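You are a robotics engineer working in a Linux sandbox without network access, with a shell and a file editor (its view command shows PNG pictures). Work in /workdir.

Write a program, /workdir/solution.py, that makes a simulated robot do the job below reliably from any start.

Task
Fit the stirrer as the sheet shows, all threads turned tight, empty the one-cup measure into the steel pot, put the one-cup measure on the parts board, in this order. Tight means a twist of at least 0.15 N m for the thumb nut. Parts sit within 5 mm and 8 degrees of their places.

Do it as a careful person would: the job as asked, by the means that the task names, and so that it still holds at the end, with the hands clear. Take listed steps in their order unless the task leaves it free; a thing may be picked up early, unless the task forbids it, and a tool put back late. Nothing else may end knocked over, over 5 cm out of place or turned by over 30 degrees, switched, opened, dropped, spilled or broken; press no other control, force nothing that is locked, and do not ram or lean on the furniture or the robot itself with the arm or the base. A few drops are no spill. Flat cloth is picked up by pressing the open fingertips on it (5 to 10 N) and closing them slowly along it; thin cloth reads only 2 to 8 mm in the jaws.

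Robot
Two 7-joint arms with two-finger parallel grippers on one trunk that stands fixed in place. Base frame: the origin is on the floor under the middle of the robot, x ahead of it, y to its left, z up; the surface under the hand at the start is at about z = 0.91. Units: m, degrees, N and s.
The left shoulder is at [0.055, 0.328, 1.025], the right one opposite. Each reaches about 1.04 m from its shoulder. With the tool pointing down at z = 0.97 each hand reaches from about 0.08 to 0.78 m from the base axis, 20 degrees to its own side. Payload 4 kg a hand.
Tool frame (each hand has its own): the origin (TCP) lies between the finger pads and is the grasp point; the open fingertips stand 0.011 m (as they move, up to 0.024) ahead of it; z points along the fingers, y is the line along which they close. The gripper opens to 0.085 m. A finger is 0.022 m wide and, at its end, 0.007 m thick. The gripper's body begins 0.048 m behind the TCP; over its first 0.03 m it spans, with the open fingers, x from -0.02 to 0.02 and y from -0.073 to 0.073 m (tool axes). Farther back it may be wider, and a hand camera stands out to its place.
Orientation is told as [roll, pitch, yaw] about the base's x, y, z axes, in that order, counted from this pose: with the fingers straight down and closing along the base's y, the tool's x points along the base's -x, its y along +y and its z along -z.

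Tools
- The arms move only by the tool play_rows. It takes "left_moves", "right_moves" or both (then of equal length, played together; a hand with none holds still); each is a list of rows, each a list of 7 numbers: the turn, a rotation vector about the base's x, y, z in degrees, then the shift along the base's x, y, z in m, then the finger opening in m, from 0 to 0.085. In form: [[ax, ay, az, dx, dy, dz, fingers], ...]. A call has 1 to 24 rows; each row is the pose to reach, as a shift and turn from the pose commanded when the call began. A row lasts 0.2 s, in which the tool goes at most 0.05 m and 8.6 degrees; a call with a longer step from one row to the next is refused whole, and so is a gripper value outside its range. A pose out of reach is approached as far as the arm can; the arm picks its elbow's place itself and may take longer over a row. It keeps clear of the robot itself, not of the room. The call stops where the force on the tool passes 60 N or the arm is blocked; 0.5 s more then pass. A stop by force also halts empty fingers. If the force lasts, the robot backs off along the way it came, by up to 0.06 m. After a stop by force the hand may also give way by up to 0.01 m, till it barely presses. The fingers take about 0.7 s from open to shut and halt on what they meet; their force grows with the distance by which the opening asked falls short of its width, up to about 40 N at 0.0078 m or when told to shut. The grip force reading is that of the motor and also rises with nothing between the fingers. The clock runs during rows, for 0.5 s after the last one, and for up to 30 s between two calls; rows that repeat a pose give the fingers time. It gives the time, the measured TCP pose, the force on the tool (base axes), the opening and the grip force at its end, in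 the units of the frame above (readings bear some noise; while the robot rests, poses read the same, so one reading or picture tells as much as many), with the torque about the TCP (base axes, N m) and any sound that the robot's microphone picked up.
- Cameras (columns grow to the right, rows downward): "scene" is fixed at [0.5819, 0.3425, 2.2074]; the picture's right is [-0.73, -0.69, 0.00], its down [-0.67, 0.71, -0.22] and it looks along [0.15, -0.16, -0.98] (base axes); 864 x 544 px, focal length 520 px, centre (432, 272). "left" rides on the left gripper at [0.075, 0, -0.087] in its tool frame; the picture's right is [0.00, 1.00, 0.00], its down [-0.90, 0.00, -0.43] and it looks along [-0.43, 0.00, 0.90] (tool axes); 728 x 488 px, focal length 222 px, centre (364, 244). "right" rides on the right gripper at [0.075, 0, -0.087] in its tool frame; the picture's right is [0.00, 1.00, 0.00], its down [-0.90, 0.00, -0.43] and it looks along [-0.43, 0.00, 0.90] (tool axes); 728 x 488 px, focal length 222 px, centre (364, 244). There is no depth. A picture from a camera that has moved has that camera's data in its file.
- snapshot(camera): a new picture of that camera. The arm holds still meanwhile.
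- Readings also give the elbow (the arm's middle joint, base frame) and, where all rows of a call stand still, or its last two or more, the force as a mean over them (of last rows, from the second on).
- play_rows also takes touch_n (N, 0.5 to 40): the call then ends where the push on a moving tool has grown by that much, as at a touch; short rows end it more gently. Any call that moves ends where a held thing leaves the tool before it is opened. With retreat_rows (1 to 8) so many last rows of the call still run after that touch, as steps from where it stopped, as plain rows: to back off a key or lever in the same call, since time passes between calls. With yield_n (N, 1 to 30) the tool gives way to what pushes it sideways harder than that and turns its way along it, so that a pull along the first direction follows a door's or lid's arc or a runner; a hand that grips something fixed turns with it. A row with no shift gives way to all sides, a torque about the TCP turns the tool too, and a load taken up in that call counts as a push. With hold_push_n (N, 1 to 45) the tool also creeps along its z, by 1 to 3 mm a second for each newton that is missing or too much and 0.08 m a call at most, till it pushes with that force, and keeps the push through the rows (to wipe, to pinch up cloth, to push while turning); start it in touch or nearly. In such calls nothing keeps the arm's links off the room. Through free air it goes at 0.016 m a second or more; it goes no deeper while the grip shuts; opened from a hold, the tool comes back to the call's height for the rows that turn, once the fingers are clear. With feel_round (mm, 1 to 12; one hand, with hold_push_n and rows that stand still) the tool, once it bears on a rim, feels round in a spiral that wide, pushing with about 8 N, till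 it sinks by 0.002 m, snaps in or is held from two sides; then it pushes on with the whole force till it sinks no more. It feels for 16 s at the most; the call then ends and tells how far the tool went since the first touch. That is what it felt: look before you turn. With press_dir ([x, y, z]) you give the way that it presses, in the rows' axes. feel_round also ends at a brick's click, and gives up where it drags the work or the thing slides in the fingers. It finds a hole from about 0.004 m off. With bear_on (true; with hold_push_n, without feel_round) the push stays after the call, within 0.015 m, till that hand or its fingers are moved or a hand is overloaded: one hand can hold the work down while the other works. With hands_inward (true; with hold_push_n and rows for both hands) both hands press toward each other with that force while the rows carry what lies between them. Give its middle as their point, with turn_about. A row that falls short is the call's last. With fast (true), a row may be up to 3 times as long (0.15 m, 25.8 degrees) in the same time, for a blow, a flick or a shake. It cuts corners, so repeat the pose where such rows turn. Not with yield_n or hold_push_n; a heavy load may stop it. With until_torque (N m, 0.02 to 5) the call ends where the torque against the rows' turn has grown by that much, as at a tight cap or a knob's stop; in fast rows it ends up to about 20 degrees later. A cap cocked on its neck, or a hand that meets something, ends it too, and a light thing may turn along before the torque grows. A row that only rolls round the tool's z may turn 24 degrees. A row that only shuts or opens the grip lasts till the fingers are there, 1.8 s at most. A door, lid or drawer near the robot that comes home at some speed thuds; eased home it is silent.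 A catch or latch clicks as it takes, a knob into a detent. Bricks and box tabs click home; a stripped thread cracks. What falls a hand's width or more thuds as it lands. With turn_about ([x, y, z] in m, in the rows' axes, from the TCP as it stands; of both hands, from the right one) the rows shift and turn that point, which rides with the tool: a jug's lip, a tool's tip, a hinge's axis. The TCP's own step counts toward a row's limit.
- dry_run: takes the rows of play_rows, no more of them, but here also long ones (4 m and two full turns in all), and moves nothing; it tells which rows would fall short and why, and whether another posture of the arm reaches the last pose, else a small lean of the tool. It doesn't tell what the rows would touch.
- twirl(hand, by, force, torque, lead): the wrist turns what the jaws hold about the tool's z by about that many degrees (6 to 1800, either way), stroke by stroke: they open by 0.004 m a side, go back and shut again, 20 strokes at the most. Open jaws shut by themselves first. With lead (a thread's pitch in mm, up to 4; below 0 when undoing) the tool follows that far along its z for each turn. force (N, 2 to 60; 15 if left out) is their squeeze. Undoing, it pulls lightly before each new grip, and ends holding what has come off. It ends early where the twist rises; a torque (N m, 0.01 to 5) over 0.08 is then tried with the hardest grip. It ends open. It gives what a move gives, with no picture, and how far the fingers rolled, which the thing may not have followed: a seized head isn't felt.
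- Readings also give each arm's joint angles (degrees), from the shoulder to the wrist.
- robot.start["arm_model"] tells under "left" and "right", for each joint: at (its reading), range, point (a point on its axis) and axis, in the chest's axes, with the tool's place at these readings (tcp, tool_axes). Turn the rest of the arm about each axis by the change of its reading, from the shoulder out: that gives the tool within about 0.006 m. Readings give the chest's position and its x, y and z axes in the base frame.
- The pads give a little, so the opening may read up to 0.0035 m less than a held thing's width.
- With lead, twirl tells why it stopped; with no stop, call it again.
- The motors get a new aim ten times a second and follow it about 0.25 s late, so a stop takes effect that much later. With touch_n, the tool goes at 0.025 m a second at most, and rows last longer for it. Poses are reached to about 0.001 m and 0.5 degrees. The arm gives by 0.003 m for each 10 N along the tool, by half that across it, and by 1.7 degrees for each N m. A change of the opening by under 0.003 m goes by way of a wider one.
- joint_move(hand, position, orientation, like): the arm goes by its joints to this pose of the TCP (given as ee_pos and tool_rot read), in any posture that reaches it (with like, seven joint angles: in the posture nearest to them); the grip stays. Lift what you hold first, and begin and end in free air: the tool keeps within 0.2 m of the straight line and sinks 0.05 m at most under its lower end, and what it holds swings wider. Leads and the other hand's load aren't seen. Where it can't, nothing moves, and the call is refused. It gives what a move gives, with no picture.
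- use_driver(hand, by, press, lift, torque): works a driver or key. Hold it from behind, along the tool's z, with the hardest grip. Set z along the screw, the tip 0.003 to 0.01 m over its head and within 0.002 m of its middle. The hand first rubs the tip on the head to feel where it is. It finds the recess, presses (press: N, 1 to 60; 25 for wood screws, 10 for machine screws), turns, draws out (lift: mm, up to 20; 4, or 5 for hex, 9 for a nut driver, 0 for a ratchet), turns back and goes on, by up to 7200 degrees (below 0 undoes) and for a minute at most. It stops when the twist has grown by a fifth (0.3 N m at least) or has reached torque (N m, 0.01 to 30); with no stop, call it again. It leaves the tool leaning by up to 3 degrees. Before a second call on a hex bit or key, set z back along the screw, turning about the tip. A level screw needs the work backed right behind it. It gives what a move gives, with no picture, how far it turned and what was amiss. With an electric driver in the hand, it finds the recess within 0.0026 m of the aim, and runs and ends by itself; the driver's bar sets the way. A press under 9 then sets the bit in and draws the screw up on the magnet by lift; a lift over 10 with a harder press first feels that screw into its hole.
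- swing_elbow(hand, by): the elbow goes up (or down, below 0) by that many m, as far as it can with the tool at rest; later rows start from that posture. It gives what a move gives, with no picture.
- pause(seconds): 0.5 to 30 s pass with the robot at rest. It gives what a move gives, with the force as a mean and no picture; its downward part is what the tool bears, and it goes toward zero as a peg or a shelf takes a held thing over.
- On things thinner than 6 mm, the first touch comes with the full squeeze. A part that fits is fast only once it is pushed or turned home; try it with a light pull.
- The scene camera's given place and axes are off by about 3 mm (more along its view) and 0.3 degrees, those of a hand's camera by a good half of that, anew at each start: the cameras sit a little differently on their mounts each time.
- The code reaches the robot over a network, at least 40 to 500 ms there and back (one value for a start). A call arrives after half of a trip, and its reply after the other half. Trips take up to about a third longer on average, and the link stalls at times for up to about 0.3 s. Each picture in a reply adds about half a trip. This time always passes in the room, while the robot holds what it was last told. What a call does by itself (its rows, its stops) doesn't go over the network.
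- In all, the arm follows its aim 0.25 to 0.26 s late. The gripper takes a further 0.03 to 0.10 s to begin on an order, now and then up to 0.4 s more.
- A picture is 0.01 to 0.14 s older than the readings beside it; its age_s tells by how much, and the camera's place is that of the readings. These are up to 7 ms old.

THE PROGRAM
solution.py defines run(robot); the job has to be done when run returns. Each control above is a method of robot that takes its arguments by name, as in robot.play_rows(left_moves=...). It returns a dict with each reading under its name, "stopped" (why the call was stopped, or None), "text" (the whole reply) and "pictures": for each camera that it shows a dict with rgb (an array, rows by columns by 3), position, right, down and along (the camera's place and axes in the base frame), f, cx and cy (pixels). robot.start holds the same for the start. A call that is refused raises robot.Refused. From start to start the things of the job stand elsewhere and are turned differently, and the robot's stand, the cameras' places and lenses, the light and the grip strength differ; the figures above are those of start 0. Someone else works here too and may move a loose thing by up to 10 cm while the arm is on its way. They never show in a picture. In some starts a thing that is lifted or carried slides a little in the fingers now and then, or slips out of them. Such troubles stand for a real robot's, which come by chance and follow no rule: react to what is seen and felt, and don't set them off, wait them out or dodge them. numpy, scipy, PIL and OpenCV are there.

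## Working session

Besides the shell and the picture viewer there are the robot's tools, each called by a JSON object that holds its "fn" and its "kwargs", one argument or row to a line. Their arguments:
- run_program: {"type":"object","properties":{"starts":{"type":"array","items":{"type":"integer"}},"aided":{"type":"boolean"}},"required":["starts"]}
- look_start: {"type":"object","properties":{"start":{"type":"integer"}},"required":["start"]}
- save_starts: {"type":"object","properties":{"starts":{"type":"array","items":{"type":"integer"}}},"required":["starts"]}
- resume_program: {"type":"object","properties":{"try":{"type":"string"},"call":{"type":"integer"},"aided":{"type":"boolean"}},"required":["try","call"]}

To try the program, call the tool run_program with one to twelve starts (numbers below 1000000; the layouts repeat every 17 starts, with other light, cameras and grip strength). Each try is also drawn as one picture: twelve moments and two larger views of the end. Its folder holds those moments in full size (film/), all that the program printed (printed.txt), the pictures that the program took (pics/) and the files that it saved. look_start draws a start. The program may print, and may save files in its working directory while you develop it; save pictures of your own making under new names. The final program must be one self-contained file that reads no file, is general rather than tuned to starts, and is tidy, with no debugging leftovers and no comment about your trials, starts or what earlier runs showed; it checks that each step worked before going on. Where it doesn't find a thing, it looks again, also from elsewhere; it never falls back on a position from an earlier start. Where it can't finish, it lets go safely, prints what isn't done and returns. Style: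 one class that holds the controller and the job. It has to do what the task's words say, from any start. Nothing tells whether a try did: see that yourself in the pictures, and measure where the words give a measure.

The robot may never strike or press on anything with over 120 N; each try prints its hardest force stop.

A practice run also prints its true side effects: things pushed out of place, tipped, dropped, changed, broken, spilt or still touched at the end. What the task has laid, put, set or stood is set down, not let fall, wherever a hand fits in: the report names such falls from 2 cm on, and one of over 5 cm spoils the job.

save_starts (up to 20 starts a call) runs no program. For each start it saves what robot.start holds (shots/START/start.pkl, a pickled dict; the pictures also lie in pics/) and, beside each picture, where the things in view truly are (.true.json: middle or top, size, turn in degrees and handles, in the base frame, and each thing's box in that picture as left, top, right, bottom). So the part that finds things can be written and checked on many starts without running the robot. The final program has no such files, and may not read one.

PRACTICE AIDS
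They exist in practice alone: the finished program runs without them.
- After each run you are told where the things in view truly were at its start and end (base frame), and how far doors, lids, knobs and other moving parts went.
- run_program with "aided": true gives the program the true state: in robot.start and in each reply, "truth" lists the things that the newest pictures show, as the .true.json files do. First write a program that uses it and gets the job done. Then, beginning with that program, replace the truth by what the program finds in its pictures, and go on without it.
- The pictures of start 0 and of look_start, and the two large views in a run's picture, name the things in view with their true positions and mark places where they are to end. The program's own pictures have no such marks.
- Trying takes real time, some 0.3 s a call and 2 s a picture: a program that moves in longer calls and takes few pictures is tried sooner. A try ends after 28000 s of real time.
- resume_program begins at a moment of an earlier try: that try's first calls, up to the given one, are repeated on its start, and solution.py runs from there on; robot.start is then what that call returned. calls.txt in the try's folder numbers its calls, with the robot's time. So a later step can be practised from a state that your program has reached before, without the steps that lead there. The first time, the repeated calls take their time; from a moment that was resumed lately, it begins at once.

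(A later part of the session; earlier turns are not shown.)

```bash
cd /workdir/dev; sed -n 1,520p job.py
```

```text
"""Fits a pot stirrer, empties a measuring cup into the pot and puts the cup on the parts board.

The left arm does the work and the right one lends its camera. Things are found by matching their
outlines in the pictures, are measured again in the fingers and are set down by touch.
A pose is a place and a matrix of axes in the base frame; lengths are in m, angles in degrees.
"""
from contextlib import suppress

import cv2
import numpy as np
from scipy.spatial.transform import Rotation


def vec(*values):
    return np.array(values, float)


def length(v):
    return float(np.linalg.norm(v))


def turn(rotvec):
    return Rotation.from_rotvec(np.array(rotvec, float), degrees=True).as_matrix()


def turn_of(matrix):
    return Rotation.from_matrix(matrix).as_rotvec(degrees=True)


def yaw(angle):
    return turn([0, 0, angle])


def heading(angle):
    return yaw(angle)[:, 0]


def bearing(v):
    return float(np.degrees(np.arctan2(v[1], v[0])))


def wrap(angle, period=360.0):
    return (angle + period / 2) % period - period / 2


def at_height(place, z):
    return vec(place[0], place[1], z)


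def lean(azimuth, tilt):
    """Tool axes with the fingers leaning by tilt toward azimuth and the camera on top."""
    return yaw(azimuth) @ turn([0, 180 - tilt, 0]) @ yaw(180)


def azimuth_of(tool):
    return wrap(bearing(tool[:, 1]) + 90)


# An outline has one row a point: place, counter-clockwise tangent, shade of the inside, depth of the side below.
DARK, BRIGHT, ANY = 1, -1, 0


def ring(radius, z=0.0, shade=ANY, depth=0.0, x=0.0, n=36, gap=0.0):
    a = np.radians(np.linspace(gap, 360 - gap, 2 * n + 1)[1::2])
    return np.c_[x + radius * np.cos(a), radius * np.sin(a), 0 * a + z, -np.sin(a), np.cos(a), 0 * a, 0 * a + shade, 0 * a + depth]


def line(a, b, shade=ANY, depth=0.0, n=10):
    a, b = vec(*a), vec(*b)
    return np.c_[np.linspace(a, b, n), np.tile([*(b - a) / length(b - a), shade, depth], (n, 1))]


def sides(a, b, *more):
    """The line from a to b and its mirror image about the x axis."""
    return np.r_[line(a, b, *more), line(vec(1, -1, 1) * b, vec(1, -1, 1) * a, *more)]


def placed(outline, place, axes):
    return np.c_[outline[:, :3] @ axes.T + place, outline[:, 3:6] @ axes.T, outline[:, 6:]]


def repeated(outline, times):
    return np.concatenate([placed(outline, np.zeros(3), yaw(360 * k / times)) for k in range(times)])


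def hexagon(across, z=0.0):
    return repeated(line([across / 2, -across / 6, z], [across / 2, across / 6, z], n=3), 6)


UP, DOWNWARD = vec(0, 0, 1), [0, 0, -1]
OPEN = 0.085
FINGERS_DOWN = np.diag([-1.0, 1.0, -1.0])
SHOULDER, WRIST_TO_TCP, LONGEST, SHORTEST = vec(0.055, 0.328, 1.025), 0.3095, 0.705, 0.30
RIGHT_PARK = vec(0.42, -0.64, 1.18), lean(-15, 45)

# A hand camera in its tool frame: its place, and its right, down and along as columns.
MOUNT_AT = vec(0.075, 0, -0.0874)
MOUNT_AXES = np.array([[0, -0.90276, -0.43016], [1, 0, 0], [0, -0.43016, 0.90276]])
# Edges of one half of the open gripper as its camera sees them (tool frame, from and to).
GRIPPER_EDGES = 1e-3 * np.array([
    [11.05, -47.88, 6.81, 11.08, -42.20, 6.70], [8.99, -40.66, 6.21, -9.02, -42.66, 10.54],
    [-11.04, -42.75, 8.31, -11.01, -42.63, -25.04], [19.38, -29.13, -49.72, 19.37, -19.97, -60.38],
    [17.40, -13.04, -53.12, 17.37, -7.29, -53.11], [16.91, -6.22, -53.03, 16.96, -1.75, -54.27],
    [13.47, -68.55, -67.46, 13.43, -71.66, -43.46], [19.60, -26.61, -70.00, 19.94, -36.78, -58.01],
    [6.21, -67.10, -32.76, 6.20, -61.87, -30.83]])

# Heights of the work: the counter and board, and the pot with the stirrer's parts seated.
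COUNTER = 0.91
BOARD_TOP = COUNTER + 0.008
POT_FLOOR, RIM, BRIDGE_TOP, SHAFT_TOP = COUNTER + vec(0.023, 0.136, 0.146, 0.152)
CRANK_TOP, STUD_TOP, NUT_TOP, DIAL_TOP = COUNTER + vec(0.161, 0.171, 0.177, 0.166)
# Lengths of the parts: the crank from hole to knob, the bridge between its holes, the thermometer, the cup.
CRANK_ARM, HOLE_SPACING, STEM, CUP_RADIUS, CUP_HEIGHT = 0.0455, 0.08, 0.123, 0.0388, 0.052
# The cup is held by its handle and may swing down between the fingers by about these angles.
CUP_PLAY = {"sink": 0.002, "sags": range(-24, 29, 4)}
# The crank turns by this much either way on the shaft's hexagon.
CRANK_PLAY = 10.5

# For each thing: its outline, the turn after which that looks the same (0: any), how high its origin stands.
SHAPES = {
    "pot": (ring(0.1045, n=72), 0, RIM - COUNTER),
    "pot handle": (sides([0.16, -0.01, -0.01], [0.28, -0.01, 0.012], ANY, 0, 16), 360, RIM - COUNTER),
    "board": (repeated(np.r_[line([-0.19, -0.105, 0], [0.19, -0.105, 0], n=20),
                             line([0.2, -0.09, 0], [0.2, 0.09, 0], n=12)], 2), 180, BOARD_TOP - COUNTER),
    "paddle": (repeated(np.r_[sides([0.018, -0.002, 0.01], [0.082, -0.002, 0.01], BRIGHT, 0.01, 7),
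                              line([0.087, -0.0005, 0.01], [0.087, 0.0005, 0.01], BRIGHT, n=2)], 4), 90, 0.0),
    "shaft": (np.r_[ring(0.0062, n=16), ring(0.0043, 0.003, DARK, n=16), ring(0.0022, 0.019, BRIGHT, n=16)], 0, SHAFT_TOP - COUNTER),
    "bridge": (repeated(np.r_[line([-0.105, -0.0169, 0], [0.105, -0.0169, 0], DARK, 0.01, 22),
                              line([0.1174, -0.009, 0], [0.1174, 0.009, 0], DARK, n=5)], 2), 180, 0.026),
    "crank": (np.r_[sides([-0.0515, -0.0116, 0], [-0.0175, -0.0102, 0], ANY, 0.006, 10), ring(0.0113, 0.031, n=20),
                    placed(hexagon(0.0089), vec(-CRANK_ARM, 0, 0), np.eye(3))], 360, 0.008),
    "fallen crank": (np.r_[sides([-0.018, -0.0072, 0], [0.007, -0.0116, 0], DARK), sides([0.0125, -0.0105, 0], [0.0155, -0.007, 0], DARK, 0, 3),
                           line([0.016, -0.005, 0], [0.016, 0.005, 0], DARK, n=4), line([-0.0205, 0.005, 0.01], [-0.0205, -0.005, 0.01], n=5),
                           line([-0.029, 0.005, 0.01], [-0.029, -0.005, 0.01], n=7)], 360, 0.012),
    "nut": (ring(0.0125, shade=DARK, depth=0.014), 0, 0.016),
    "stud": (ring(0.0022, shade=BRIGHT, n=16), 0, STUD_TOP - COUNTER),
    "thermometer": (np.r_[ring(0.0182, n=36), ring(0.0015, 0.0, DARK, n=12)], 0, STEM),
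    "cup": (np.r_[ring(CUP_RADIUS, n=40, gap=25), sides([0.05, -0.0074, -0.002], [0.11, -0.0093, -0.002], ANY, 0, 10),
                  line([0.126, -0.002, -0.002], [0.126, 0.002, -0.002], n=3)], 360, CUP_HEIGHT),
}
# For each grip: the point aimed at (thing's frame), how far that lies ahead of the TCP, opening before, width held.
GRIPS = {
    "paddle": (vec(0, 0, 0.102), 0.0, 0.05, 0.0125),
    "bridge": (vec(0, 0, 0.009), 0.0, 0.06, 0.034),
    "crank": (vec(0, 0, 0.030), 0.0078, 0.045, 0.0225),
    "fallen crank": (vec(0.007, 0, 0.004), 0.0135, 0.045, 0.0225),
    "nut": (vec(0, 0, 0.006), 0.0093, 0.045, 0.0255),
    "thermometer": (vec(0, 0, -0.003), 0.0112, 0.06, 0.038),
    "cup": (vec(0.068, 0, 0), 0.0, 0.045, 0.018),
}
# The height at which each part comes to rest in the pot.
SEATS = {"paddle": POT_FLOOR, "bridge": BRIDGE_TOP, "crank": CRANK_TOP, "nut": NUT_TOP + 0.006, "thermometer": DIAL_TOP}


class StirrerJob:
    def __init__(self, robot):
        self.robot = robot
        self.now = robot.start
        self.opening = {"left": OPEN, "right": OPEN}
        self.mount = {hand: (MOUNT_AT, MOUNT_AXES) for hand in self.opening}
        self.held = None  # name, place and axes in the tool frame
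        self.lost = None  # of what has left the fingers: its name, the tool's place and axes, and its angle then
        self.taken_at = None  # the tool's pose at the last grip outside the pot
        self.retries = 0  # of the present step
        self.cup = vec(0.48, 0.28, 0)  # the middle of where the cup is looked for
        self.pot = self.handle = self.board = self.shaft = self.hex = self.hole = None

    # ---------------------------------------------------------------- arms

    def call(self, name, **args):
        reply = getattr(self.robot, name)(**args)
        if "left_ee_pos" in reply:
            self.now = reply
        return reply

    def pose(self, hand="left"):
        axes = Rotation.from_euler("xyz", self.now[hand + "_tool_rot"], degrees=True).as_matrix() @ FINGERS_DOWN
        return vec(*self.now[hand + "_ee_pos"]), axes

    def follow(self, poses, hand="left", **options):
        """Plays poses (place, axes and, if it changes, the opening), one a row. Tells why it stopped, if it did."""
        place, axes = self.pose(hand)
        for first in range(0, len(poses), 24):
            rows = []
            for pose in poses[first:first + 24]:
                self.opening[hand] = pose[2] if len(pose) > 2 else self.opening[hand]
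                rows.append([float(v) for v in (*turn_of(pose[1] @ axes.T), *(pose[0] - place), self.opening[hand])])
            stopped = self.call("play_rows", **{hand + "_moves": rows}, **options)["stopped"]
            if self.held and self.now["left_gripper_width"] < GRIPS[self.held[0]][3] / 2:
                (name, _, turned), (place, axes), self.held = self.held, self.pose(), None
                self.lost = name, place, axes, bearing(axes @ turned[:, 0])
                raise RuntimeError(f"the {name} left the fingers")
            if stopped:
                return stopped
            place, axes = pose[:2]
        return None

    @staticmethod
    def path(start, end, step=0.035, swing=7.0):
        """Eased poses from start to end; the hand never swings round through pointing at the robot."""
        around = azimuth_of(end[1]) - azimuth_of(start[1])
        spin = turn_of(yaw(-around) @ end[1] @ start[1].T)
        n = int(np.ceil(max(length(end[0] - start[0]) / step, length(spin + around * UP) / swing, 1)))
        speed = np.ones(n) if n < 3 else np.r_[0.35, 0.7, np.ones(n - 2), 0.7, 0.35]
        return [(start[0] + k * (end[0] - start[0]), yaw(k * around) @ turn(k * spin) @ start[1])
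                for k in np.cumsum(speed) / speed.sum()]

    def move(self, *stops, hand="left", step=0.035):
        """Goes through free air by way of these poses."""
        poses = [self.pose(hand)]
        for stop in stops:
            poses += self.path(poses[-1], stop, step)
        if hand == "left":
            limit = max(LONGEST + 0.01, self.stretch(*poses[0]), self.stretch(*poses[-1]))
            poses = [self.within(limit, *pose) for pose in poses]
        stopped = self.follow(poses[1:] + poses[-1:], hand)
        if stopped or length(self.pose(hand)[0] - stops[-1][0]) > 0.01:
            raise RuntimeError(f"the {hand} hand did not get where it should ({stopped or 'out of reach'})")

    def travel(self, place, axes, over=COUNTER + 0.25):
        """Goes up, across at that height or more, and down."""
        here, tool = self.pose()
        up, down = at_height(here, max(here[2], over)), at_height(place, max(place[2], over))
        self.move((up, tool), (down, axes), (place, axes), step=0.025 if self.held else 0.04)

    def settle(self, place, axes, point=np.zeros(3)):
        """Brings a point that rides with the tool exactly to where this pose has it, each time from above."""
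        self.move((place, axes))
        for gain in (0.7, 0.6, 0.5, 0.5):
            here, tool = self.pose()
            miss = place + axes @ point - here - tool @ point
            if length(miss[:2]) < 0.0005 and abs(miss[2]) < 0.0015:
                break
            self.follow([(here + gain * miss + 0.003 * UP, tool)] * 2 + [(here + gain * miss, tool)] * 3)

    def lower(self, depth, force=3.0, step=0.001):
        """Goes straight down by depth at the most. Tells whether it touched something."""
        here, tool = self.pose()
        drops = np.linspace(0, depth, int(np.ceil(depth / step)) + 1)[1:]
        return bool(self.follow([(here - drop * UP, tool) for drop in drops], touch_n=force))

    def rise(self, by):
        here, tool = self.pose()
        limit = max(LONGEST + 0.01, self.stretch(here, tool))
        self.move(self.within(limit, here + by * UP, tool), step=0.015)

    def press(self, force):
        self.follow([self.pose()] * 8, hold_push_n=force, press_dir=DOWNWARD)

    def fingers(self, opening):
        if opening:
            self.held = None
        self.follow([(*self.pose(), opening)])
        return self.now["left_gripper_width"]

    def change_posture(self, hand, place, axes, like):
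        angles = Rotation.from_matrix(axes @ FINGERS_DOWN).as_euler("xyz", degrees=True)
        self.call("joint_move", hand=hand, position=place.tolist(), orientation=angles.tolist(), like=like)

    @staticmethod
    def stretch(place, axes):
        return length(place - WRIST_TO_TCP * axes[:, 2] - SHOULDER)

    @staticmethod
    def within(limit, place, axes):
        """A pose, drawn toward the shoulder where it would stretch the left arm beyond this limit."""
        wrist = place - WRIST_TO_TCP * axes[:, 2] - SHOULDER
        share = np.sqrt(max(limit ** 2 - wrist[2] ** 2, 0)) / length(wrist[:2])
        return place - max(1 - share, 0) * at_height(wrist, 0), axes

    def tilt_for(self, place, azimuth, least=40):
        """The steepest lean of the tool with which the left arm reaches this place."""
        return next((tilt for tilt in range(least, 60, 2) if self.stretch(place, lean(azimuth, tilt)) < LONGEST), 60)

    def outward(self, place):
        return bearing(place - SHOULDER)

    # ---------------------------------------------------------------- pictures

    def view(self, picture, camera):
        axes = Rotation.from_matrix(np.stack([picture["right"], picture["down"], picture["along"]], 1)).as_matrix()
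        view = {"at": vec(*picture["position"]), "axes": axes, "f": picture["f"],
                "centre": vec(picture["cx"], picture["cy"]), "rgb": np.asarray(picture["rgb"], np.float32)[..., :3]}
        view["free"] = np.ones(view["rgb"].shape[:2], np.uint8)
        if camera in self.mount:
            tool = Rotation.from_matrix(axes @ MOUNT_AXES.T).as_matrix()
            tcp = view["at"] - tool @ MOUNT_AT
            view.update(tcp=tcp, tool=tool, at=tcp + tool @ self.mount[camera][0], axes=tool @ self.mount[camera][1])
            self.hide_gripper(view, self.now[camera + "_gripper_width"])
        return view

    def hide_gripper(self, view, width):
        def box(x, ys, zs):
            return [(a, b, c) for a in (-x, x) for b in ys for c in zs]

        tip = np.interp(width, [0.025, 0.04, 0.06, 0.078, 0.085], [0.025, 0.023, 0.0195, 0.0145, 0.012])
        pad = width / 2 - 0.0005
        for part in (box(0.0115, (pad, pad + 0.009), (tip, tip - 0.04)) + box(0.0115, (pad + 0.016,), (tip - 0.028,)),
                     box(0.018, (pad + 0.003, pad + 0.021), (tip - 0.045, tip - 0.05))
                     + box(0.021, (0.016, 0.043 + 0.4 * width), (-0.07,)),
                     box(0.021, (0, 0.03), (-0.052, -0.08))):
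            for side in (1, -1):
                corners = self.project(view, view["tcp"] + np.array(part) * [1, side, 1] @ view["tool"].T)
                cv2.fillConvexPoly(view["free"], cv2.convexHull(np.round(corners).astype(np.int32)), 0)

    def look(self, camera="left"):
        return self.view(self.call("snapshot", camera=camera)["pictures"][camera], camera)

    @staticmethod
    def project(view, points):
        local = (points - view["at"]) @ view["axes"]
        return local[..., :2] / np.maximum(local[..., 2:], 1e-3) * view["f"] + view["centre"] - 0.5

    def sample(self, view, points):
        """The picture's colours at a grid of points, and which of them are in plain view."""
        at = self.project(view, points).astype(np.float32)
        return (cv2.remap(view["rgb"], at, None, cv2.INTER_LINEAR, borderMode=cv2.BORDER_REPLICATE),
                cv2.remap(view["free"], at, None, cv2.INTER_NEAREST))

    @staticmethod
    def grid(centre, cells, cell):
        x, y = np.meshgrid(*2 * [cell * np.arange(-cells, cells + 1)], indexing="ij")
        return centre + np.dstack([x, y, 0 * x])

    def edge_field(self, view, points):
        """Over a level grid: the edges' direction (doubled, and toward the bright side), and what is in view."""
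        rgb, free = self.sample(view, points)
        light = cv2.GaussianBlur(np.log(rgb + 25), None, 1.0)
        dx, dy = np.gradient(light, axis=(0, 1))
        power = (dx * dx + dy * dy).mean(2) + 0.02 ** 2
        field = [(dx * dx - dy * dy).mean(2) / power, (2 * dx * dy).mean(2) / power,
                 dx.mean(2) / np.sqrt(power), dy.mean(2) / np.sqrt(power), 0 * power + 1]
        return np.dstack(field).astype(np.float32) * cv2.erode(free, np.ones((3, 3)))[..., None]

    def search(self, view, name, around, reach):
        """The few places within reach and angles at which a thing's outline matches best: match (0 to 1), place, angle."""
        outline, period, _ = SHAPES[name]
        size = np.linalg.norm(outline[:, :2], axis=1).max()
        cell = max(1.1 * length(view["at"] - around) / view["f"], size / 100)
        cells, margin = int(reach / cell) + 1, int(size / cell) + 2
        levels, level_of = np.unique(np.round(outline[:, 2] / 0.005) * 0.005, return_inverse=True)
        fields = [self.edge_field(view, self.grid(around + z * UP, cells + margin, cell)) for z in levels]
        best, best_angle = np.full((2, 2 * cells + 1, 2 * cells + 1), -1.0)
        for angle in np.arange(0, period, np.degrees(2 * cell / size)) if period else [0.0]:
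            points, total = placed(outline, np.zeros(3), yaw(angle)), 0
            for (x, y, _, ty, tx, _, shade, _), level in zip(points, level_of):
                nx, ny = tx, -ty
                match = [0, 0, shade * nx, shade * ny, 0] if shade else [nx * nx - ny * ny, 2 * nx * ny, 0, 0, 0]
                i, j = margin + round(x / cell), margin + round(y / cell)
                total += cv2.transform(fields[level][i:i + 2 * cells + 1, j:j + 2 * cells + 1], vec(match, [0, 0, 0, 0, 1]))
            score = total[..., 0] / np.maximum(np.sqrt(total[..., 1] * len(points)), 0.5 * len(points))
            best, best_angle = np.maximum(best, score), np.where(score > best, angle, best_angle)
        peaks = np.argwhere(best == cv2.dilate(best, np.ones((9, 9))))
        return [(best[i, j], around + cell * vec(i - cells, j - cells, 0), float(best_angle[i, j]))
                for i, j in peaks[np.argsort(-best[tuple(peaks.T)])[:6]]]

    def edges_near(self, view, outline, reach):
        """For each point of an outline, the strongest step of the picture across it within reach pixels."""
        at = self.project(view, outline[:, :3])
        along = self.project(view, outline[:, :3] + 1e-4 * outline[:, 3:6]) - at
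        along /= np.linalg.norm(along, axis=1, keepdims=True) + 1e-12
        normal = np.c_[-along[:, 1], along[:, 0]]
        s = np.arange(-reach - 1.0, reach + 1.01, 0.25)
        across = at[:, None] + s[:, None] * normal[:, None]
        profile = sum(cv2.remap(view["rgb"], (across + k * along[:, None]).astype(np.float32), None, cv2.INTER_CUBIC,
                                borderMode=cv2.BORDER_REPLICATE) for k in (-1, 0, 1)) / 3
        rise, shade = profile[:, 6:] - profile[:, :-6], outline[:, 6:7]
        rise = np.where(shade == ANY, np.sqrt((rise ** 2).mean(2)), rise.mean(2) * shade)
        k, i = rise[:, 1:-1].argmax(1) + 1, np.arange(len(at))
        a, b, c = rise[i, k - 1], rise[i, k], rise[i, k + 1]
        offset = s[k + 3] + 0.25 * np.clip(0.5 * (a - c) / np.minimum(a - 2 * b + c, -1e-9), -1, 1)
        free = cv2.remap(view["free"], at[None].astype(np.float32), None, cv2.INTER_NEAREST)[0] > 0
        return at + offset[:, None] * normal, normal, np.where((b >= a) & (b >= c) & (b > 0), b, 0.0), free

    def fit(self, view, outline, place, axes, shift, spin, reaches=(5, 3, 2, 1.5), strong=15.0):
        """Shifts and turns an outline, by about that much along and about each axis, till it lies on the edges seen.

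        Gives its pose and the share of its visible points that met an edge."""
        points = placed(outline, place, axes)
        facing = (np.cross(points[:, 3:6], axes[:, 2]) * (view["at"] - points[:, :3])).sum(1) > 0
        outline = outline - np.outer(facing * outline[:, 7], np.eye(8)[2])

        def pose(x):
            return place + x[:3] * shift, turn(x[3:6] * spin) @ axes

        def miss(x):
            at = self.project(view, placed(outline, *pose(x))[:, :3])
            return ((at - target) * normal).sum(1) + 0.2 * x[6] * outline[:, 6]

        x = np.zeros(7)
        for reach in reaches:
            target, normal, strength, free = self.edges_near(view, placed(outline, *pose(x)), reach)
            for _ in range(4):
                r = miss(x)
                slope = np.stack([miss(x + 1e-3 * e) - r for e in np.eye(7)], 1) / 1e-3
                weight = 4 * free * np.clip(strength / strong, 0, 1) ** 2 / (1 + (4 * r / reach) ** 2)
                x = x - np.linalg.solve(slope.T * weight @ slope + np.eye(7), slope.T * weight @ r + x)
        met = free & (abs(miss(x)) < 0.8) & (strength > strong / 3)
        return *pose(x), met.sum() / max(free.sum(), 0.3 * len(free))

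    def calibrate(self, hand):
        """Finds how a camera sits on its mount from the outline of the open gripper, before another background if need be."""
        half = np.concatenate([line(e[:3] - MOUNT_AT, e[3:] - MOUNT_AT, BRIGHT) for e in GRIPPER_EDGES])
        outline = np.r_[half, half * [1, -1, 1, -1, 1, -1, 1, 1]]
        (here, tool), fits = self.pose(hand), []
        for aside in (0.0, -0.08, 0.08):
            if aside:
                self.move((here + vec(0, aside, 0), tool), hand=hand)
            view = self.look(hand)
            view.update(at=np.zeros(3), axes=MOUNT_AXES, free=np.ones_like(view["free"]))
            fits += [self.fit(view, outline, guess, np.eye(3), 0.002, 0.15, (12, 8, 4, 2, 1.5), 25.0)
                     for guess in 0.003 * np.r_[np.zeros((1, 3)), np.eye(3), -np.eye(3)]]
            place, axes, share = max(fits, key=lambda fitted: fitted[2])
            self.note("mount", -axes.T @ place * 1e3, axes, 0, share)
            if share > 0.7:
                break
        if share < 0.45:
            raise RuntimeError(f"the {hand} gripper is not to be made out in its camera")
        self.mount[hand] = (MOUNT_AT - axes.T @ place, axes.T @ MOUNT_AXES)

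    def red_knob(self, view, around, reach, above):
        """Where the crank's red knob stands, if within reach of a place and that far above it."""
        points = self.grid(around + above * UP, int(reach / 0.001) + 40, 0.001)
        rgb, free = self.sample(view, points)
        red = ((rgb[..., 0] > 1.9 * rgb[..., 1:].max(2) + 10) & (free > 0)).astype(np.float32)
        score = cv2.GaussianBlur(red, None, 7) - cv2.GaussianBlur(red, None, 20)
        score[np.linalg.norm((points - around)[..., :2], axis=2) > reach] = 0
        return at_height(points[np.unravel_index(score.argmax(), score.shape)], around[2]) if score.max() > 0.15 else None

    def find(self, name, view, around, reach, rise=0.004, least=0.45):
        """A thing's place and angle, if it is seen within reach of a place and at about that height."""
        if name.endswith("crank"):
            around, reach = self.red_knob(view, around, reach + 0.005, 0.031 * (name == "crank")), 0.008
            if around is None:
                return None
        outline, period, _ = SHAPES[name]
        found = []
        for match, place, angle in self.search(view, name, around, reach):
            place, axes, share = self.fit(view, outline, place, yaw(angle), vec(0.003, 0.003, rise), vec(0, 0, 3 * bool(period)))
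            if name not in ("bridge", "nut") or self.is_black(view, placed(outline * 0.6, place, axes)[:, :3]):
                found.append((match, share, place, axes))
        match, share, place, axes = max(found, key=lambda f: f[0] + f[1], default=(0, 0, around, np.eye(3)))
        if abs(place[2] - around[2]) < 0.0045:
            place = view["at"] + (place - view["at"]) * (around[2] - view["at"][2]) / (place[2] - view["at"][2])
        self.note(name, place, axes, match, share)
        return (place, bearing(axes[:, 0])) if min(match, share) > least else None

    def is_black(self, view, points):
        rgb, free = self.sample(view, points[None])
        red, _, blue = np.median(rgb[free > 0], 0) if free.any() else (255, 255, 255)
        return red < 1.5 * blue + 10 and red < 0.65 * np.percentile(view["rgb"][..., 0], 90)

    def note(self, *what):
        pass

    def standing(self, name, place):
        """The origin of a thing that stands at this place, be that in the pot, on the board or on the counter."""
        if name in SEATS and length((place - self.pot)[:2]) < 0.1:
            return at_height(place, SEATS[name])
        raised = name in GRIPS and all(abs((place - self.board[0]) @ yaw(self.board[1]))[:2] < (0.2, 0.105))
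        return at_height(place, (BOARD_TOP if raised else COUNTER) + SHAPES[name][2])

    def spot(self, name, around, reach):
        """Looks for a thing on the counter from high up, and from elsewhere if need be."""
        around = self.standing(name, around)
        for aside in (0.0, 0.1, -0.1):
            place = vec(np.clip(around[0] - 0.1, 0.36, 0.55), around[1] + aside, COUNTER + 0.31)
            if not self.held:
                self.opening["left"] = OPEN
            self.travel(place, lean(self.outward(place) / 3, 30))
            seen = self.find(name, self.look(), around, reach, least=0.55)
            if seen:
                return seen
        return None

    def seek(self, name, around, reach):
        seen = self.spot(name, around, reach)
        if not seen:
            raise RuntimeError(f"the {name} is not to be seen")
        return seen

    # ---------------------------------------------------------------- gripping

    @staticmethod
    def grip_pose(name, place, angle, tool):
        aim, ahead = GRIPS[name][:2]
        return place + yaw(angle) @ aim - ahead * tool[:, 2], tool

    def close_on(self, name):
        if abs(self.fingers(0.0) - GRIPS[name][3]) > 0.003:
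            raise RuntimeError(f"the fingers did not close properly on the {name}")

    def grasp(self, name, seen, azimuth_for, tilt):
        """Closes the fingers on a thing, looking again at each stage; azimuth_for gives the hand's for the thing's angle."""
        def approach(place, angle):
            """The way down to the grip, from a height at which the gripper is clear of the thermometer in its stand."""
            tool = lean(azimuth_for(angle), self.tilt_for(place + GRIPS[name][0] + 0.05 * UP, azimuth_for(angle), tilt))
            grip, _ = self.grip_pose(name, place, angle, tool)
            drop = max(0.06, 0.0 if name == "cup" else COUNTER + 0.16 - grip[2])
            return [self.within(LONGEST + 0.01, grip + z * UP, tool) for z in np.linspace(drop, 0, int(drop / 0.005) + 2)]

        for _ in range(5):
            above, tool = approach(*seen)[0]
            self.travel(above, tool, above[2] if length(self.pose()[0] - above) < 0.15 else max(above[2], COUNTER + 0.22))
            last, seen = seen, self.find(name, self.look(), self.standing(name, seen[0]), 0.12)
            if not seen:
                raise RuntimeError(f"the {name} is not where it was")
            if length((seen[0] - last[0])[:2]) > 0.015:
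                continue
            way = approach(*seen)[2:]
            self.opening["left"] = GRIPS[name][2]
            self.move(way[0])
            if self.follow(way[1:], touch_n=5.0):
                raise RuntimeError(f"something is in the way to the {name}")
            view, tool = self.look(), way[0][1]
            still = self.find(name, view, seen[0], 0.008, least=0.35)
            if still and length(self.grip_pose(name, *still, tool)[0] - view["tcp"]) < 0.007:
                self.move(self.grip_pose(name, *still, tool))
                self.close_on(name)
                here, tool = self.pose()
```

```bash
cd /workdir/dev; sed -n 520,1060p job.py
```

```text
                here, tool = self.pose()
                if length((here - self.pot)[:2]) > 0.1:
                    self.taken_at = here, tool
                self.held = name, tool.T @ (still[0] - here), tool.T @ yaw(still[1])
                return still
        raise RuntimeError(f"the {name} does not stay in its place")

    def pick(self, name, azimuth_for, tilt, lift=0.03):
        if not self.held:
            self.grasp(name, self.ready_crank() if name == "crank" else self.seek(name, self.board[0], 0.3), azimuth_for, tilt)
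            self.rise(lift)

    def retake(self):
        """Before a step is begun again: has the part gripped afresh, from the board or from where it fell in the pot."""
        lost, self.lost = self.lost, None
        if self.held and self.held[0] not in ("thermometer", "cup"):
            self.put_back()
        if not lost or length((lost[1] - self.pot)[:2]) > 0.1:
            return
        name, _, tool, was = lost
        if name == "paddle":
            self.shaft = at_height(self.pot, SHAFT_TOP)
        elif name in ("bridge", "crank", "nut"):
            seen = self.find(name, self.look_into_pot(), self.standing(name, self.pot), 0.06, least=0.55)
            if seen:
                period = SHAPES[name][1]
                self.grasp(name, seen, lambda angle: azimuth_of(tool) + (wrap(angle - was, period) if period else 0), 40)
                self.rise(0.03)

    def on_board(self, left):
        """A place on the board's middle line, that far to the left."""
        return self.board[0] + left * heading(wrap(self.board[1] - 90, 180) + 90)

    def set_down(self, place, angle):
        self.travel(*self.holding_at(place + 0.022 * UP, angle), max(self.pose()[0][2] + 0.025, COUNTER + 0.08))
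        self.lower(0.032)
        self.let_go()

    def ready_crank(self):
        """Finds the crank and, where the hand cannot take it as it lies, stands it anew on the board's cleared end."""
        seen = self.spot("crank", self.board[0], 0.3) or self.right_crank()
        place, awkward = self.standing("crank", self.on_board(0.09)), self.retries > 1
        while awkward or abs(wrap(-100 - seen[1])) > 30:
            twist = np.clip(wrap(-90 - seen[1]), -70, 70)
            azimuth = self.outward(seen[0]) - twist / 2
            angle = self.grasp("crank", seen, lambda _: azimuth, 20)[1] + twist
            self.set_down(place, angle)
            seen, awkward = (place, angle), False
        return seen

    def right_crank(self):
        """Lays a crank that has fallen on its side square to the arm, takes it again and tips it upright."""
        name = "fallen crank"
        seen = self.seek(name, self.board[0], 0.3)
        place, out = self.standing(name, self.on_board(0.09)), self.outward(seen[0])
        self.grasp(name, seen, lambda angle: out + wrap(angle - out, 180), 0)
        self.set_down(place, out - 80)
        self.grasp(name, (place, out - 80), lambda angle: angle, -14)
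        self.travel(place + 0.05 * UP, lean(-80, 68), COUNTER + 0.08)
        self.lower(0.045)
        self.let_go()
        return self.seek("crank", place, 0.1)

    def measure_held(self, view, extra=None, spin=(3, 3, 3), sink=0.0003, sags=(0,)):
        """Measures again how the thing sits in the fingers: it may have turned, sunk or swung by about these amounts."""
        name, offset, turned = self.held
        outline = SHAPES[name][0] if extra is None else np.r_[SHAPES[name][0], extra]
        fits = [self.fit(view, outline, view["tcp"] + tool @ offset, tool @ turned, vec(0.002, 0.002, sink), vec(*spin),
                         (8, 5, 3, 2, 1.5)) for tool in (view["tool"] @ turn([0, -sag, 0]) for sag in sags)]
        place, axes, share = max(fits, key=lambda fitted: fitted[2])
        self.note("held " + name, place, axes, 0, share)
        if share > 0.45:
            self.held = name, view["tool"].T @ (place - view["tcp"]), view["tool"].T @ axes

    def holding_at(self, place, angle):
        """The tool's pose that has the held thing upright at this place and angle."""
        _, offset, turned = self.held
        tool = yaw(angle) @ turned.T
        return place - tool @ offset, tool

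    def angle_for(self, azimuth, goal=0.0, period=0):
        """The held thing's angle that brings the hand nearest to an azimuth: any, or a goal give or take whole periods."""
        angle = azimuth - azimuth_of(self.held[2].T)
        return angle + wrap(goal - angle, period) if period else angle

    def held_place(self):
        here, tool = self.pose()
        return here + tool @ self.held[1]

    def let_go(self, clear=0.05):
        self.fingers(GRIPS[self.held[0]][2])
        self.rise(clear)

    def feed(self, place, angle, point, clear, stuck, spacing):
        """Lowers the held thing from clear above a place, with a point of it as the guide.

        Where it catches more than stuck above the place, it is lifted and tried all round at that spacing."""
        point = self.held[1] + self.held[2] @ point
        for aside in [np.zeros(3)] + [k * spacing * heading(a) for k in (1, 2) for a in range(0, 360, 90 // k)]:
            self.settle(*self.holding_at(place + aside + clear * UP, angle), point)
            self.lower(clear + 0.004, 2.5)
            if self.held_place()[2] < place[2] + stuck:
                return
            self.rise(max(place[2] + clear - self.held_place()[2], 0.003))
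        raise RuntimeError(f"the {self.held[0]} does not go into its place")

    def put_back(self):
        """Sets what is held down where it was taken from."""
        if not self.held:
            return
        place, tool = self.taken_at
        self.travel(place + 0.08 * UP, tool, RIM + (0.2 if self.held[0] == "thermometer" else 0.15))
        self.lower(0.07, 3.0, 0.004) or self.lower(0.03)
        self.let_go()

    # ---------------------------------------------------------------- the pot

    def find_handle(self, view):
        score, _, angle = self.search(view, "pot handle", self.pot, 0.0)[0]
        self.note("handle", self.pot, yaw(angle), score, 0)
        if score > 0.4:
            axes = self.fit(view, SHAPES["pot handle"][0], self.pot, yaw(angle), vec(0, 0, 0.002), vec(0, 0, 2))[1]
            self.handle = bearing(axes[:, 0])
            self.note("handle", self.pot, axes, score, 0)
        return score > 0.4

    def check_pot(self, view):
        """Tells whether the pot is where it was; if not, finds it and moves along what is known of the parts in it."""
        place, axes, share = self.fit(view, SHAPES["pot"][0], self.pot, np.eye(3), vec(0.003, 0.003, 0), 0.0)
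        self.note("pot", place, axes, 0, share)
        if share > 0.35 and length(place - self.pot) < 0.003:
            self.pot = place if share > 0.6 else self.pot
            return True
        seen = self.find("pot", view, self.pot, 0.12, 0.0, 0.35)
        if not seen:
            raise RuntimeError("the pot is not where it was")
        shift, self.pot = seen[0] - self.pot, seen[0]
        self.find_handle(view)
        if self.shaft is not None:
            self.shaft = self.shaft + shift
        return False

    def hover(self, pose_for, over, **measuring):
        """Brings the held thing to a pose over the pot and measures both it and the pot again."""
        for _ in range(3):
            self.travel(*pose_for(), over)
            view = self.look()
            self.measure_held(view, **measuring)
            if self.check_pot(view):
                return
        raise RuntimeError("the pot does not stay in its place")

    def above_pot(self, z, azimuth=None):
        azimuth = self.outward(self.pot) if azimuth is None else azimuth
        place = at_height(self.pot, z)
        return place, lean(azimuth, self.tilt_for(place, azimuth))

    def look_into_pot(self):
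        self.opening["left"] = OPEN
        self.travel(*self.above_pot(RIM + 0.11), RIM + 0.1)
        view = self.look()
        self.check_pot(view)
        return view

    def find_shaft(self, name, z):
        """Looks straight down on the paddle's shaft or its stud with the TCP at this height."""
        _, tool = self.above_pot(z)
        self.opening["left"] = OPEN
        for _ in range(2):
            place = at_height(self.shaft - tool @ MOUNT_AT, z)
            self.travel(place, tool, z if length(self.pose()[0] - place) < 0.15 else RIM + 0.11)
            view = self.look()
            seen = self.find(name, view, at_height(self.shaft, COUNTER + SHAPES[name][2]), 0.006 if name == "shaft" else 0.003, 0.0)
            if seen:
                self.shaft = at_height(seen[0], SHAFT_TOP)
                return view
            z += 0.015
        raise RuntimeError(f"the paddle's {name} is not to be seen")

    def hex_angle(self, view):
        """Which way a flat of the shaft's hexagon faces: the bright shoulder shows beside the flats."""
        rings = np.stack([ring(radius, 0.004, n=72)[:, :3] for radius in np.linspace(0.0036, 0.0045, 5)])
        light = np.log(self.sample(view, self.shaft + rings)[0].mean(2) + 5)
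        return np.degrees(np.angle((light * np.exp(6j * np.arctan2(rings[..., 1], rings[..., 0]))).sum())) / 6

    # ---------------------------------------------------------------- the steps

    def prepare(self):
        rows = [[0, 0, 0, 0, 0, z, OPEN] for z in (0.02, 0.05, 0.07)]
        self.call("play_rows", left_moves=rows, right_moves=rows)
        self.change_posture("right", *RIGHT_PARK, [20, 4, 0, 90, 0, 50, 0])
        self.change_posture("left", vec(0.5, 0.2, COUNTER + 0.31), lean(-5, 30), [9, 4, 0, 78, 0, 68, 0])
        self.pot = at_height(self.seek("pot", vec(0.7, 0.2, 0), 0.3)[0], RIM)
        self.move(self.above_pot(COUNTER + 0.29))
        for hand in ("left", "right"):
            self.calibrate(hand)
        view = self.look()
        self.check_pot(view)
        if not self.find_handle(view):
            raise RuntimeError("the pot's handle is not to be seen")
        self.board = self.seek("board", vec(0.48, -0.1, 0), 0.25)

    def fit_paddle(self):
        if self.shaft is None:
            self.bring_paddle()
        self.find_shaft("shaft", SHAFT_TOP + 0.04)

    def bring_paddle(self):
        azimuth = self.outward(self.pot)
        tilt = self.tilt_for(at_height(self.pot, RIM + 0.15), azimuth)
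        self.pick("paddle", lambda angle: np.clip(azimuth - wrap(self.handle - angle, 90), -70, 10), tilt)

        def over_pot():
            return self.holding_at(at_height(self.pot, RIM + 0.045), self.angle_for(azimuth, self.handle, 90))

        self.hover(over_pot, RIM + 0.15, extra=placed(SHAPES["shaft"][0], (SHAFT_TOP - POT_FLOOR) * UP, np.eye(3)))
        self.move(over_pot())
        self.lower(RIM + 0.03 - POT_FLOOR, 5.0, 0.005) or self.lower(0.025)
        if abs(self.held_place()[2] - POT_FLOOR) > 0.008:
            raise RuntimeError("the paddle did not reach the pot's floor")
        self.let_go(0.07)
        self.shaft = at_height(self.pot, SHAFT_TOP)

    def fit_bridge(self):
        if self.retries and not self.held:
            self.find_shaft("shaft", SHAFT_TOP + 0.04)
        azimuth = wrap(self.handle + 90, 180)
        self.pick("bridge", lambda angle: wrap(angle + 50, 180) - 50, self.tilt_for(at_height(self.pot, RIM + 0.1), azimuth))

        def above(z):
            return self.holding_at(at_height(self.shaft, z), self.angle_for(azimuth, self.handle + 90, 180))

        self.hover(lambda: above(RIM + 0.085), RIM + 0.1, extra=ring(0.0076, n=16), spin=(1, 1, 2))
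        self.settle(*above(STUD_TOP + 0.015), self.held[1])
        self.lower(0.05)
        if BRIDGE_TOP + 0.005 < self.held_place()[2] < STUD_TOP + 0.003:
            self.follow([self.pose()] * 8, feel_round=3, hold_push_n=10, press_dir=DOWNWARD)
        if abs(self.held_place()[2] - BRIDGE_TOP) > 0.005:
            raise RuntimeError("the bridge did not go down over the shaft")
        self.let_go()

    def fit_crank(self):
        if not self.held:
            self.hex = self.handle + wrap(self.hex_angle(self.find_shaft("shaft", SHAFT_TOP + 0.04)) - self.handle, 60)
            self.note("hex", self.shaft, yaw(self.hex), 0, 0)

        def knob(z):
            return at_height(self.shaft + CRANK_ARM * heading(self.hex), z)

        self.pick("crank", lambda angle: angle + 90, self.tilt_for(knob(RIM + 0.11), self.hex + 90))
        self.hover(lambda: self.holding_at(knob(RIM + 0.07), self.hex), RIM + 0.11, spin=(2, 2, 2))
        self.feed(knob(CRANK_TOP), self.hex, vec(-CRANK_ARM, 0, 0), 0.022, 0.0035, 0.0008)
        self.let_go(0.035)

    def nut_pose(self, azimuth, top=NUT_TOP):
        return self.grip_pose("nut", at_height(self.shaft, top + 0.0015), 0.0, lean(azimuth, self.stroke_range()[0]))

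    def stroke_range(self):
        """The tool's tilt and the azimuths between which the hand turns the nut."""
        middle = self.outward(self.shaft)
        return self.tilt_for(at_height(self.shaft, NUT_TOP + 0.02), middle + 36), middle + 36, middle - 36

    def turned(self, by, rate):
        """Poses that turn the tool about the shaft."""
        here, tool = self.pose()
        return [(self.shaft + yaw(a) @ (here - self.shaft), yaw(a) @ tool)
                for a in np.linspace(0, by, int(np.ceil(abs(by) / rate)) + 1)[1:]]

    def start_nut(self):
        if not self.held:
            self.find_shaft("stud", STUD_TOP + 0.055)
        tilt, first, last = self.stroke_range()
        self.pick("nut", lambda _: -70 + 20 * self.retries, tilt)
        aside, gripped = 0.05 * heading(self.handle + 180), self.held[1]
        self.hover(lambda: self.holding_at(at_height(self.shaft + aside, STUD_TOP + 0.06), self.angle_for(first)),
                   RIM + 0.11, spin=(0, 0, 0))
        if self.retries < 2 and length((self.held[1] - gripped)[::2]) > 0.0012:
            raise RuntimeError("the nut has slid in the fingers")
        self.move(self.holding_at(at_height(self.shaft, STUD_TOP + 0.05), self.angle_for(first)))
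        self.feed(at_height(self.shaft, NUT_TOP + 0.006), self.angle_for(first), np.zeros(3), 0.009, 0.002, 0.0012)
        self.follow([self.pose()] * 3 + self.turned(last - first, 8.0), hold_push_n=8, press_dir=DOWNWARD)
        self.release_nut()
        self.rise(0.04)

    def grip_nut(self, azimuth, top):
        """Comes to the nut, from above if not beside it already. Tells how hard the jaws can push it down without sliding."""
        place, tool = self.nut_pose(azimuth, top)
        self.opening["left"] = 0.036
        self.move(*[(place + 0.03 * UP, tool)] * (length(self.pose()[0] - place) > 0.025), (place, tool))
        self.close_on("nut")
        return float(np.clip(0.45 * self.now["left_finger_force"], 10.5, 15))

    def release_nut(self):
        if self.now["left_ft_force"][2] > 4:
            self.press(1)
        self.fingers(0.036)

    def run_nut_down(self):
        """Turns the nut stroke by stroke, pressing the paddle on to the pot's floor so that it does not turn along."""
        self.align_stirrer(20)
        _, first, last = self.stroke_range()
        self.grip_nut(first, NUT_TOP + 0.001)
        for _ in range(45):
            poses = [self.pose()] * 2 + self.turned(last - first, 8.2)
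            poses += [(*poses[-1], 0.036)] + [self.nut_pose(a) for a in np.linspace(last, first, 11)[1:]]
            if self.follow(poses, until_torque=0.13, hold_push_n=11, press_dir=DOWNWARD):
                return self.release_nut()
            self.close_on("nut")
        raise RuntimeError("the nut does not come to its seat")

    def centre_crank(self):
        """The nut has dragged the crank to the end of its play: eases the nut and nudges the knob back with an open finger."""
        _, first, last = self.stroke_range()
        push = self.grip_nut(last, NUT_TOP + 0.003)
        self.follow([self.pose()] * 5 + self.turned(first - last, 5.0), hold_push_n=push, press_dir=DOWNWARD)
        self.release_nut()
        self.rise(0.05)
        angle = self.find_stirrer()
        goal = angle + CRANK_PLAY
        for _ in range(3):
            knob, miss = at_height(self.shaft + CRANK_ARM * heading(angle), CRANK_TOP), wrap(goal - angle)
            place, tool = self.grip_pose("crank", knob, angle, lean(angle + 25, self.tilt_for(knob + 0.08 * UP, angle + 25)))
            self.opening["left"] = 0.036
            self.move((place + 0.03 * UP, tool), (place, tool))
            nudge = self.turned(miss + 8.5 * np.sign(miss), 1.5)
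            self.follow(nudge + nudge[-1:] + nudge[::-2][:3])
            self.rise(0.04)
            angle = self.find_stirrer()
            if abs(wrap(goal - angle)) < 3.5:
                break

    def tighten_nut(self):
        """Twists the nut about as hard as the paddle, pressed on to the pot's floor, can hold against."""
        for more in (0.08, 0.05, 0.02, 0.0):
            self.run_nut_down()
            push = self.grip_nut(self.stroke_range()[1], NUT_TOP + 0.003)
            twist = max(0.02 * push + more, 0.22)
            tight = self.follow([self.pose()] * 6 + self.turned(-45, 2.5), until_torque=twist, hold_push_n=push, press_dir=DOWNWARD)
            self.note("twist %s" % tight, vec(push, twist, 0), np.eye(3), 0, 0)
            self.release_nut()
            self.rise(0.05)
            if tight:
                return
        raise RuntimeError("the nut does not get tight")

    def find_stirrer(self):
        """Looks down on the stirrer, notes where its shaft is and tells which way the crank points."""
        view = self.look_into_pot()
        knob = self.red_knob(view, at_height(self.shaft, CRANK_TOP), 0.06, 0.031)
        if knob is None:
            raise RuntimeError("the crank is not to be seen")
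        angle = bearing(knob - self.shaft)
        knob = at_height(self.shaft + CRANK_ARM * heading(angle), CRANK_TOP)
        knob, axes, share = self.fit(view, SHAPES["crank"][0], knob, yaw(angle), vec(0.003, 0.003, 0), vec(0, 0, 3))
        self.note("crank", knob, axes, 0, share)
        self.shaft = at_height(knob - CRANK_ARM * axes[:, 0], SHAFT_TOP)
        self.note("shaft", self.shaft, axes, 0, share)
        return bearing(axes[:, 0])

    def align_stirrer(self, within=2.5):
        """Turns and slides the whole stirrer by its nut till it stands as the sheet shows."""
        for _ in range(4):
            twist, shift = wrap(self.handle - 2 - self.find_stirrer()), at_height(self.pot - self.shaft, 0)
            if abs(twist) < within and length(shift) < 0.0008 * within:
                return
            twist = np.clip(twist, -60, 60)
            self.grip_nut(self.outward(self.shaft) - twist / 2, NUT_TOP + 0.002)
            poses = self.turned(twist, 3.0) + self.turned(twist, 3.0)[-1:] * 3
            self.follow([(p + shift * (k + 1) / len(poses), a) for k, (p, a) in enumerate(poses)])
            self.shaft = self.shaft + shift
            self.release_nut()
            self.rise(0.04)
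        raise RuntimeError("the stirrer does not stay in the middle of the pot")

    def thermometer_is_in(self):
        """Finds the bridge's small hole and tells whether the thermometer's dial stands over it."""
        guess = at_height(self.shaft + HOLE_SPACING * heading(wrap(self.handle + 90, 180)), BRIDGE_TOP)
        place = at_height(guess, RIM + 0.095)
        azimuth = self.outward(place)
        self.opening["left"] = OPEN
        self.travel(place, lean(azimuth, self.tilt_for(place, azimuth)), RIM + 0.1)
        view = self.look()
        seen = self.find("bridge", view, at_height(self.shaft, BRIDGE_TOP), 0.012, 0.0, 0.3)
        if not seen:
            raise RuntimeError("the bridge is not to be seen")
        guess = seen[0] + HOLE_SPACING * heading(wrap(seen[1], 180))
        self.hole, axes, share = self.fit(view, ring(0.0027, n=16), guess, np.eye(3), vec(0.0005, 0.0005, 0), 0.0, (2, 1.5))
        self.note("hole", self.hole, axes, length(self.hole - guess) * 1e3, share)
        dial = self.find("thermometer", view, at_height(guess, DIAL_TOP), 0.006, 0.002, 0.6)
        return bool(dial) and length(dial[0] - at_height(guess, DIAL_TOP)) < 0.006

    def measure_stem(self):
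        """Shows the thermometer to the right camera from two sides and finds where its tip is."""
        station, tilt = vec(0.55, -0.05, COUNTER + 0.29), np.degrees(np.arccos(-self.held[2][2, 2]))
        self.travel(station, lean(0, tilt), station[2])
        self.measure_held(self.look(), spin=(0, 0, 0), sink=0.003)
        self.move((station + vec(-0.02, -0.15, -0.05), lean(50, 58)), hand="right")
        directions, offsets = [], []
        for azimuth in (0, -70):
            self.move((station, lean(azimuth, tilt)))
            view, (here, tool) = self.look("right"), self.pose()
            top, down = here + tool @ self.held[1], -tool @ self.held[2][:, 2]
            side = np.cross(top - view["at"], down)
            side /= length(side)
            depth, across = np.arange(0.03, STEM - 0.004, 0.001), np.arange(-0.035, 0.035, 0.0002)
            rgb, _ = self.sample(view, top + depth[:, None, None] * down + across[:, None] * side)
            left, right = (rgb - np.roll(rgb, k, 1) for k in (14, -14))
            ridge = np.minimum(np.sqrt(np.maximum((left * right).mean(2), 0)) - 0.25 * abs(left - right).mean(2), 30)
            score, tip = max((ridge[np.arange(len(depth)), np.round(175 + (a + (b - a) * depth / STEM) / 0.0002).astype(int)].mean(), b)
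                             for a in np.arange(-0.001, 0.0011, 0.0005) for b in np.arange(-0.03, 0.03, 0.0001))
            self.note("stem", top + STEM * down + tip * side, tool, score, tip * 1e3)
            directions.append(self.held[2].T @ tool.T @ side)
            offsets.append(tip)
        self.move(RIGHT_PARK, hand="right")
        x, y = np.linalg.solve(np.array(directions)[:, :2], offsets)
        self.held = *self.held[:2], self.held[2] @ turn(np.degrees([y / STEM, -x / STEM, 0]))

    def fit_thermometer(self):
        if not self.held and self.thermometer_is_in():
            return
        azimuth = self.outward(self.hole) - 5
        tilt = self.tilt_for(at_height(self.hole, BRIDGE_TOP + STEM + 0.03), azimuth, 46)
        self.pick("thermometer", lambda _: -55 + 15 * self.retries, tilt, 0.08)
        self.measure_stem()
        angle = self.angle_for(azimuth)
        beside = at_height(self.hole + 0.2 * heading(self.handle + 225), BRIDGE_TOP + STEM + 0.06)
        self.travel(*self.holding_at(beside, angle), beside[2])
        self.move(self.holding_at(self.hole + (STEM + 0.02) * UP, angle))
        self.feed(self.hole + (STEM - 0.008) * UP, angle, -STEM * UP, 0.013, 0.002, 0.0015)
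        self.lower(self.held_place()[2] - DIAL_TOP - 0.008, 4.0, 0.005) or self.lower(0.018)
        if self.held_place()[2] > DIAL_TOP + 0.015:
            raise RuntimeError("the thermometer did not go all the way in")
        self.let_go(0.06)
        if not self.thermometer_is_in():
            raise RuntimeError("the thermometer is not to be seen in its place")

    def take_cup(self):
        """Grips the cup's handle from its end, having turned the cup on the spot if the arm cannot come from there."""
        if self.held:
            return
        seen = self.seek("cup", self.cup, 0.25)
        for _ in range(3):
            place, angle = seen
            fitting = [a for a in range(-90, 61, 5) if self.stretch(*self.grip_pose("cup", place, a + 180, lean(a, 55))) > SHORTEST]
            twist = min((wrap(a + 180 - angle) for a in fitting), key=abs)
            if abs(twist) < 8:
                self.grasp("cup", seen, lambda angle: angle + 180, 55)
                return self.rise(0.02)
            azimuth = wrap(angle + twist / 2, 180) - twist / 2
            place, angle = self.grasp("cup", seen, lambda angle: azimuth + wrap(angle - azimuth, 180), 0)
            steps = np.linspace(0, twist, int(abs(twist) / 5) + 2)[1:]
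            self.follow([self.holding_at(place, angle + a) for a in steps])
            self.let_go(0.07)
            seen = place, angle + twist
        raise RuntimeError("the cup's handle cannot be reached")

    def pouring(self, roll):
        """The tool's pose that has the cup's lip just over the open half of the pot."""
        _, offset, turned = self.held
        side = 90 + wrap(self.handle + 90, 180)
        level = np.clip(np.degrees(np.arccos(-turned[2, 2])), 50, 80)
        tool = lean(side - 81, np.interp(roll, [0, 90, 160], [level, max(level, 72), 85])) @ yaw(roll)
        axis = tool @ turned[:, 2]
        low = -UP - 0.15 * max(1 - roll / 60, 0) * heading(side)
        low -= axis * (axis @ low)
        lip = at_height(self.pot + 0.072 * heading(side), RIM + np.interp(roll, [0, 50, 75], [0.08, 0.044, 0.024]))
        return lip - CUP_RADIUS * low / length(low) - tool @ offset, tool

    def graininess(self, view):
        """How much fine contrast the inside of the held cup shows."""
        _, offset, turned = self.held
        inside = self.grid(-0.018 * UP + vec(-0.006, 0, 0), 16, 0.001) @ (view["tool"] @ turned).T + view["tcp"] + view["tool"] @ offset
        light = np.log(self.sample(view, inside)[0].mean(2) + 10)
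        return float(np.median(abs(light - cv2.GaussianBlur(light, None, 2.5))))

    def empty_cup(self):
        self.take_cup()
        self.hover(lambda: (self.pouring(0)[0] + 0.04 * UP, self.pouring(0)[1]), RIM + 0.12, **CUP_PLAY)
        self.move(self.pouring(0))
        self.follow([self.pouring(roll) for roll in np.r_[np.arange(5, 60, 5), np.arange(60, 146, 2), [145] * 4]])
        self.follow([self.pouring(roll) for roll in np.linspace(145, 0, 23)[1:]])
        self.rise(0.02)
        view = self.look()
        self.measure_held(view, **CUP_PLAY)
        self.note("grain", np.zeros(3), np.eye(3), 100 * self.graininess(view), 0)
        if self.graininess(view) > 0.05:
            raise RuntimeError("the cup is not empty yet")

    def put_cup(self):
        self.take_cup()
        self.board = self.seek("board", self.board[0], 0.15)
        place = self.cup = self.standing("cup", self.on_board(0.05))
        angle = bearing(place - self.board[0]) + 25
        self.travel(*self.holding_at(place + 0.08 * UP, angle), RIM + 0.1)
        self.measure_held(self.look(), **CUP_PLAY)
        self.move(self.holding_at(place + 0.015 * UP, angle))
        if not self.lower(0.035):
            raise RuntimeError("the cup does not stand on the board")
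        self.let_go(0.1)
        self.board = self.seek("board", self.board[0], 0.15)
        if length((self.seek("cup", place, 0.15)[0] - self.board[0])[:2]) > 0.08:
            raise RuntimeError("the cup is not in the middle of the board")

    # ---------------------------------------------------------------- the job

    def attempt(self, step):
        """Does a step, backing off and beginning it again where it goes wrong. Tells whether it got done."""
        for self.retries in range(4):
            try:
                if self.retries:
                    self.retake()
                step()
                return True
            except (RuntimeError, self.robot.Refused) as trouble:
                print(f"Trouble: {trouble}.")
                self.back_off()
        return False

    def back_off(self):
        with suppress(RuntimeError, self.robot.Refused):
            if not self.held:
                self.fingers(min(max(self.now["left_gripper_width"] + 0.015, 0.036), OPEN))
            self.rise(0.04)

    def run(self):
        steps = [(self.prepare, "find the pot and the parts board"), (self.fit_paddle, "stand the paddle in the pot"),
                 (self.fit_bridge, "lay the bridge over the shaft"), (self.fit_crank, "put the crank on"),
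                 (self.start_nut, "start the thumb nut"), (self.run_nut_down, "run the nut down"),
                 (self.centre_crank, "set the crank square on the shaft"),
                 (self.tighten_nut, "tighten the nut"), (self.align_stirrer, "centre the stirrer"),
                 (self.fit_thermometer, "put the thermometer in"), (self.empty_cup, "empty the measure into the pot"),
                 (self.put_cup, "put the measure on the parts board")]
        while steps and self.attempt(steps[0][0]):
            steps.pop(0)
        if self.held:
            self.attempt(self.put_back)
        print("Not done: " + "; ".join(words for _, words in steps) + "." if steps else "Done.")


def run(robot):
    StirrerJob(robot).run()
```

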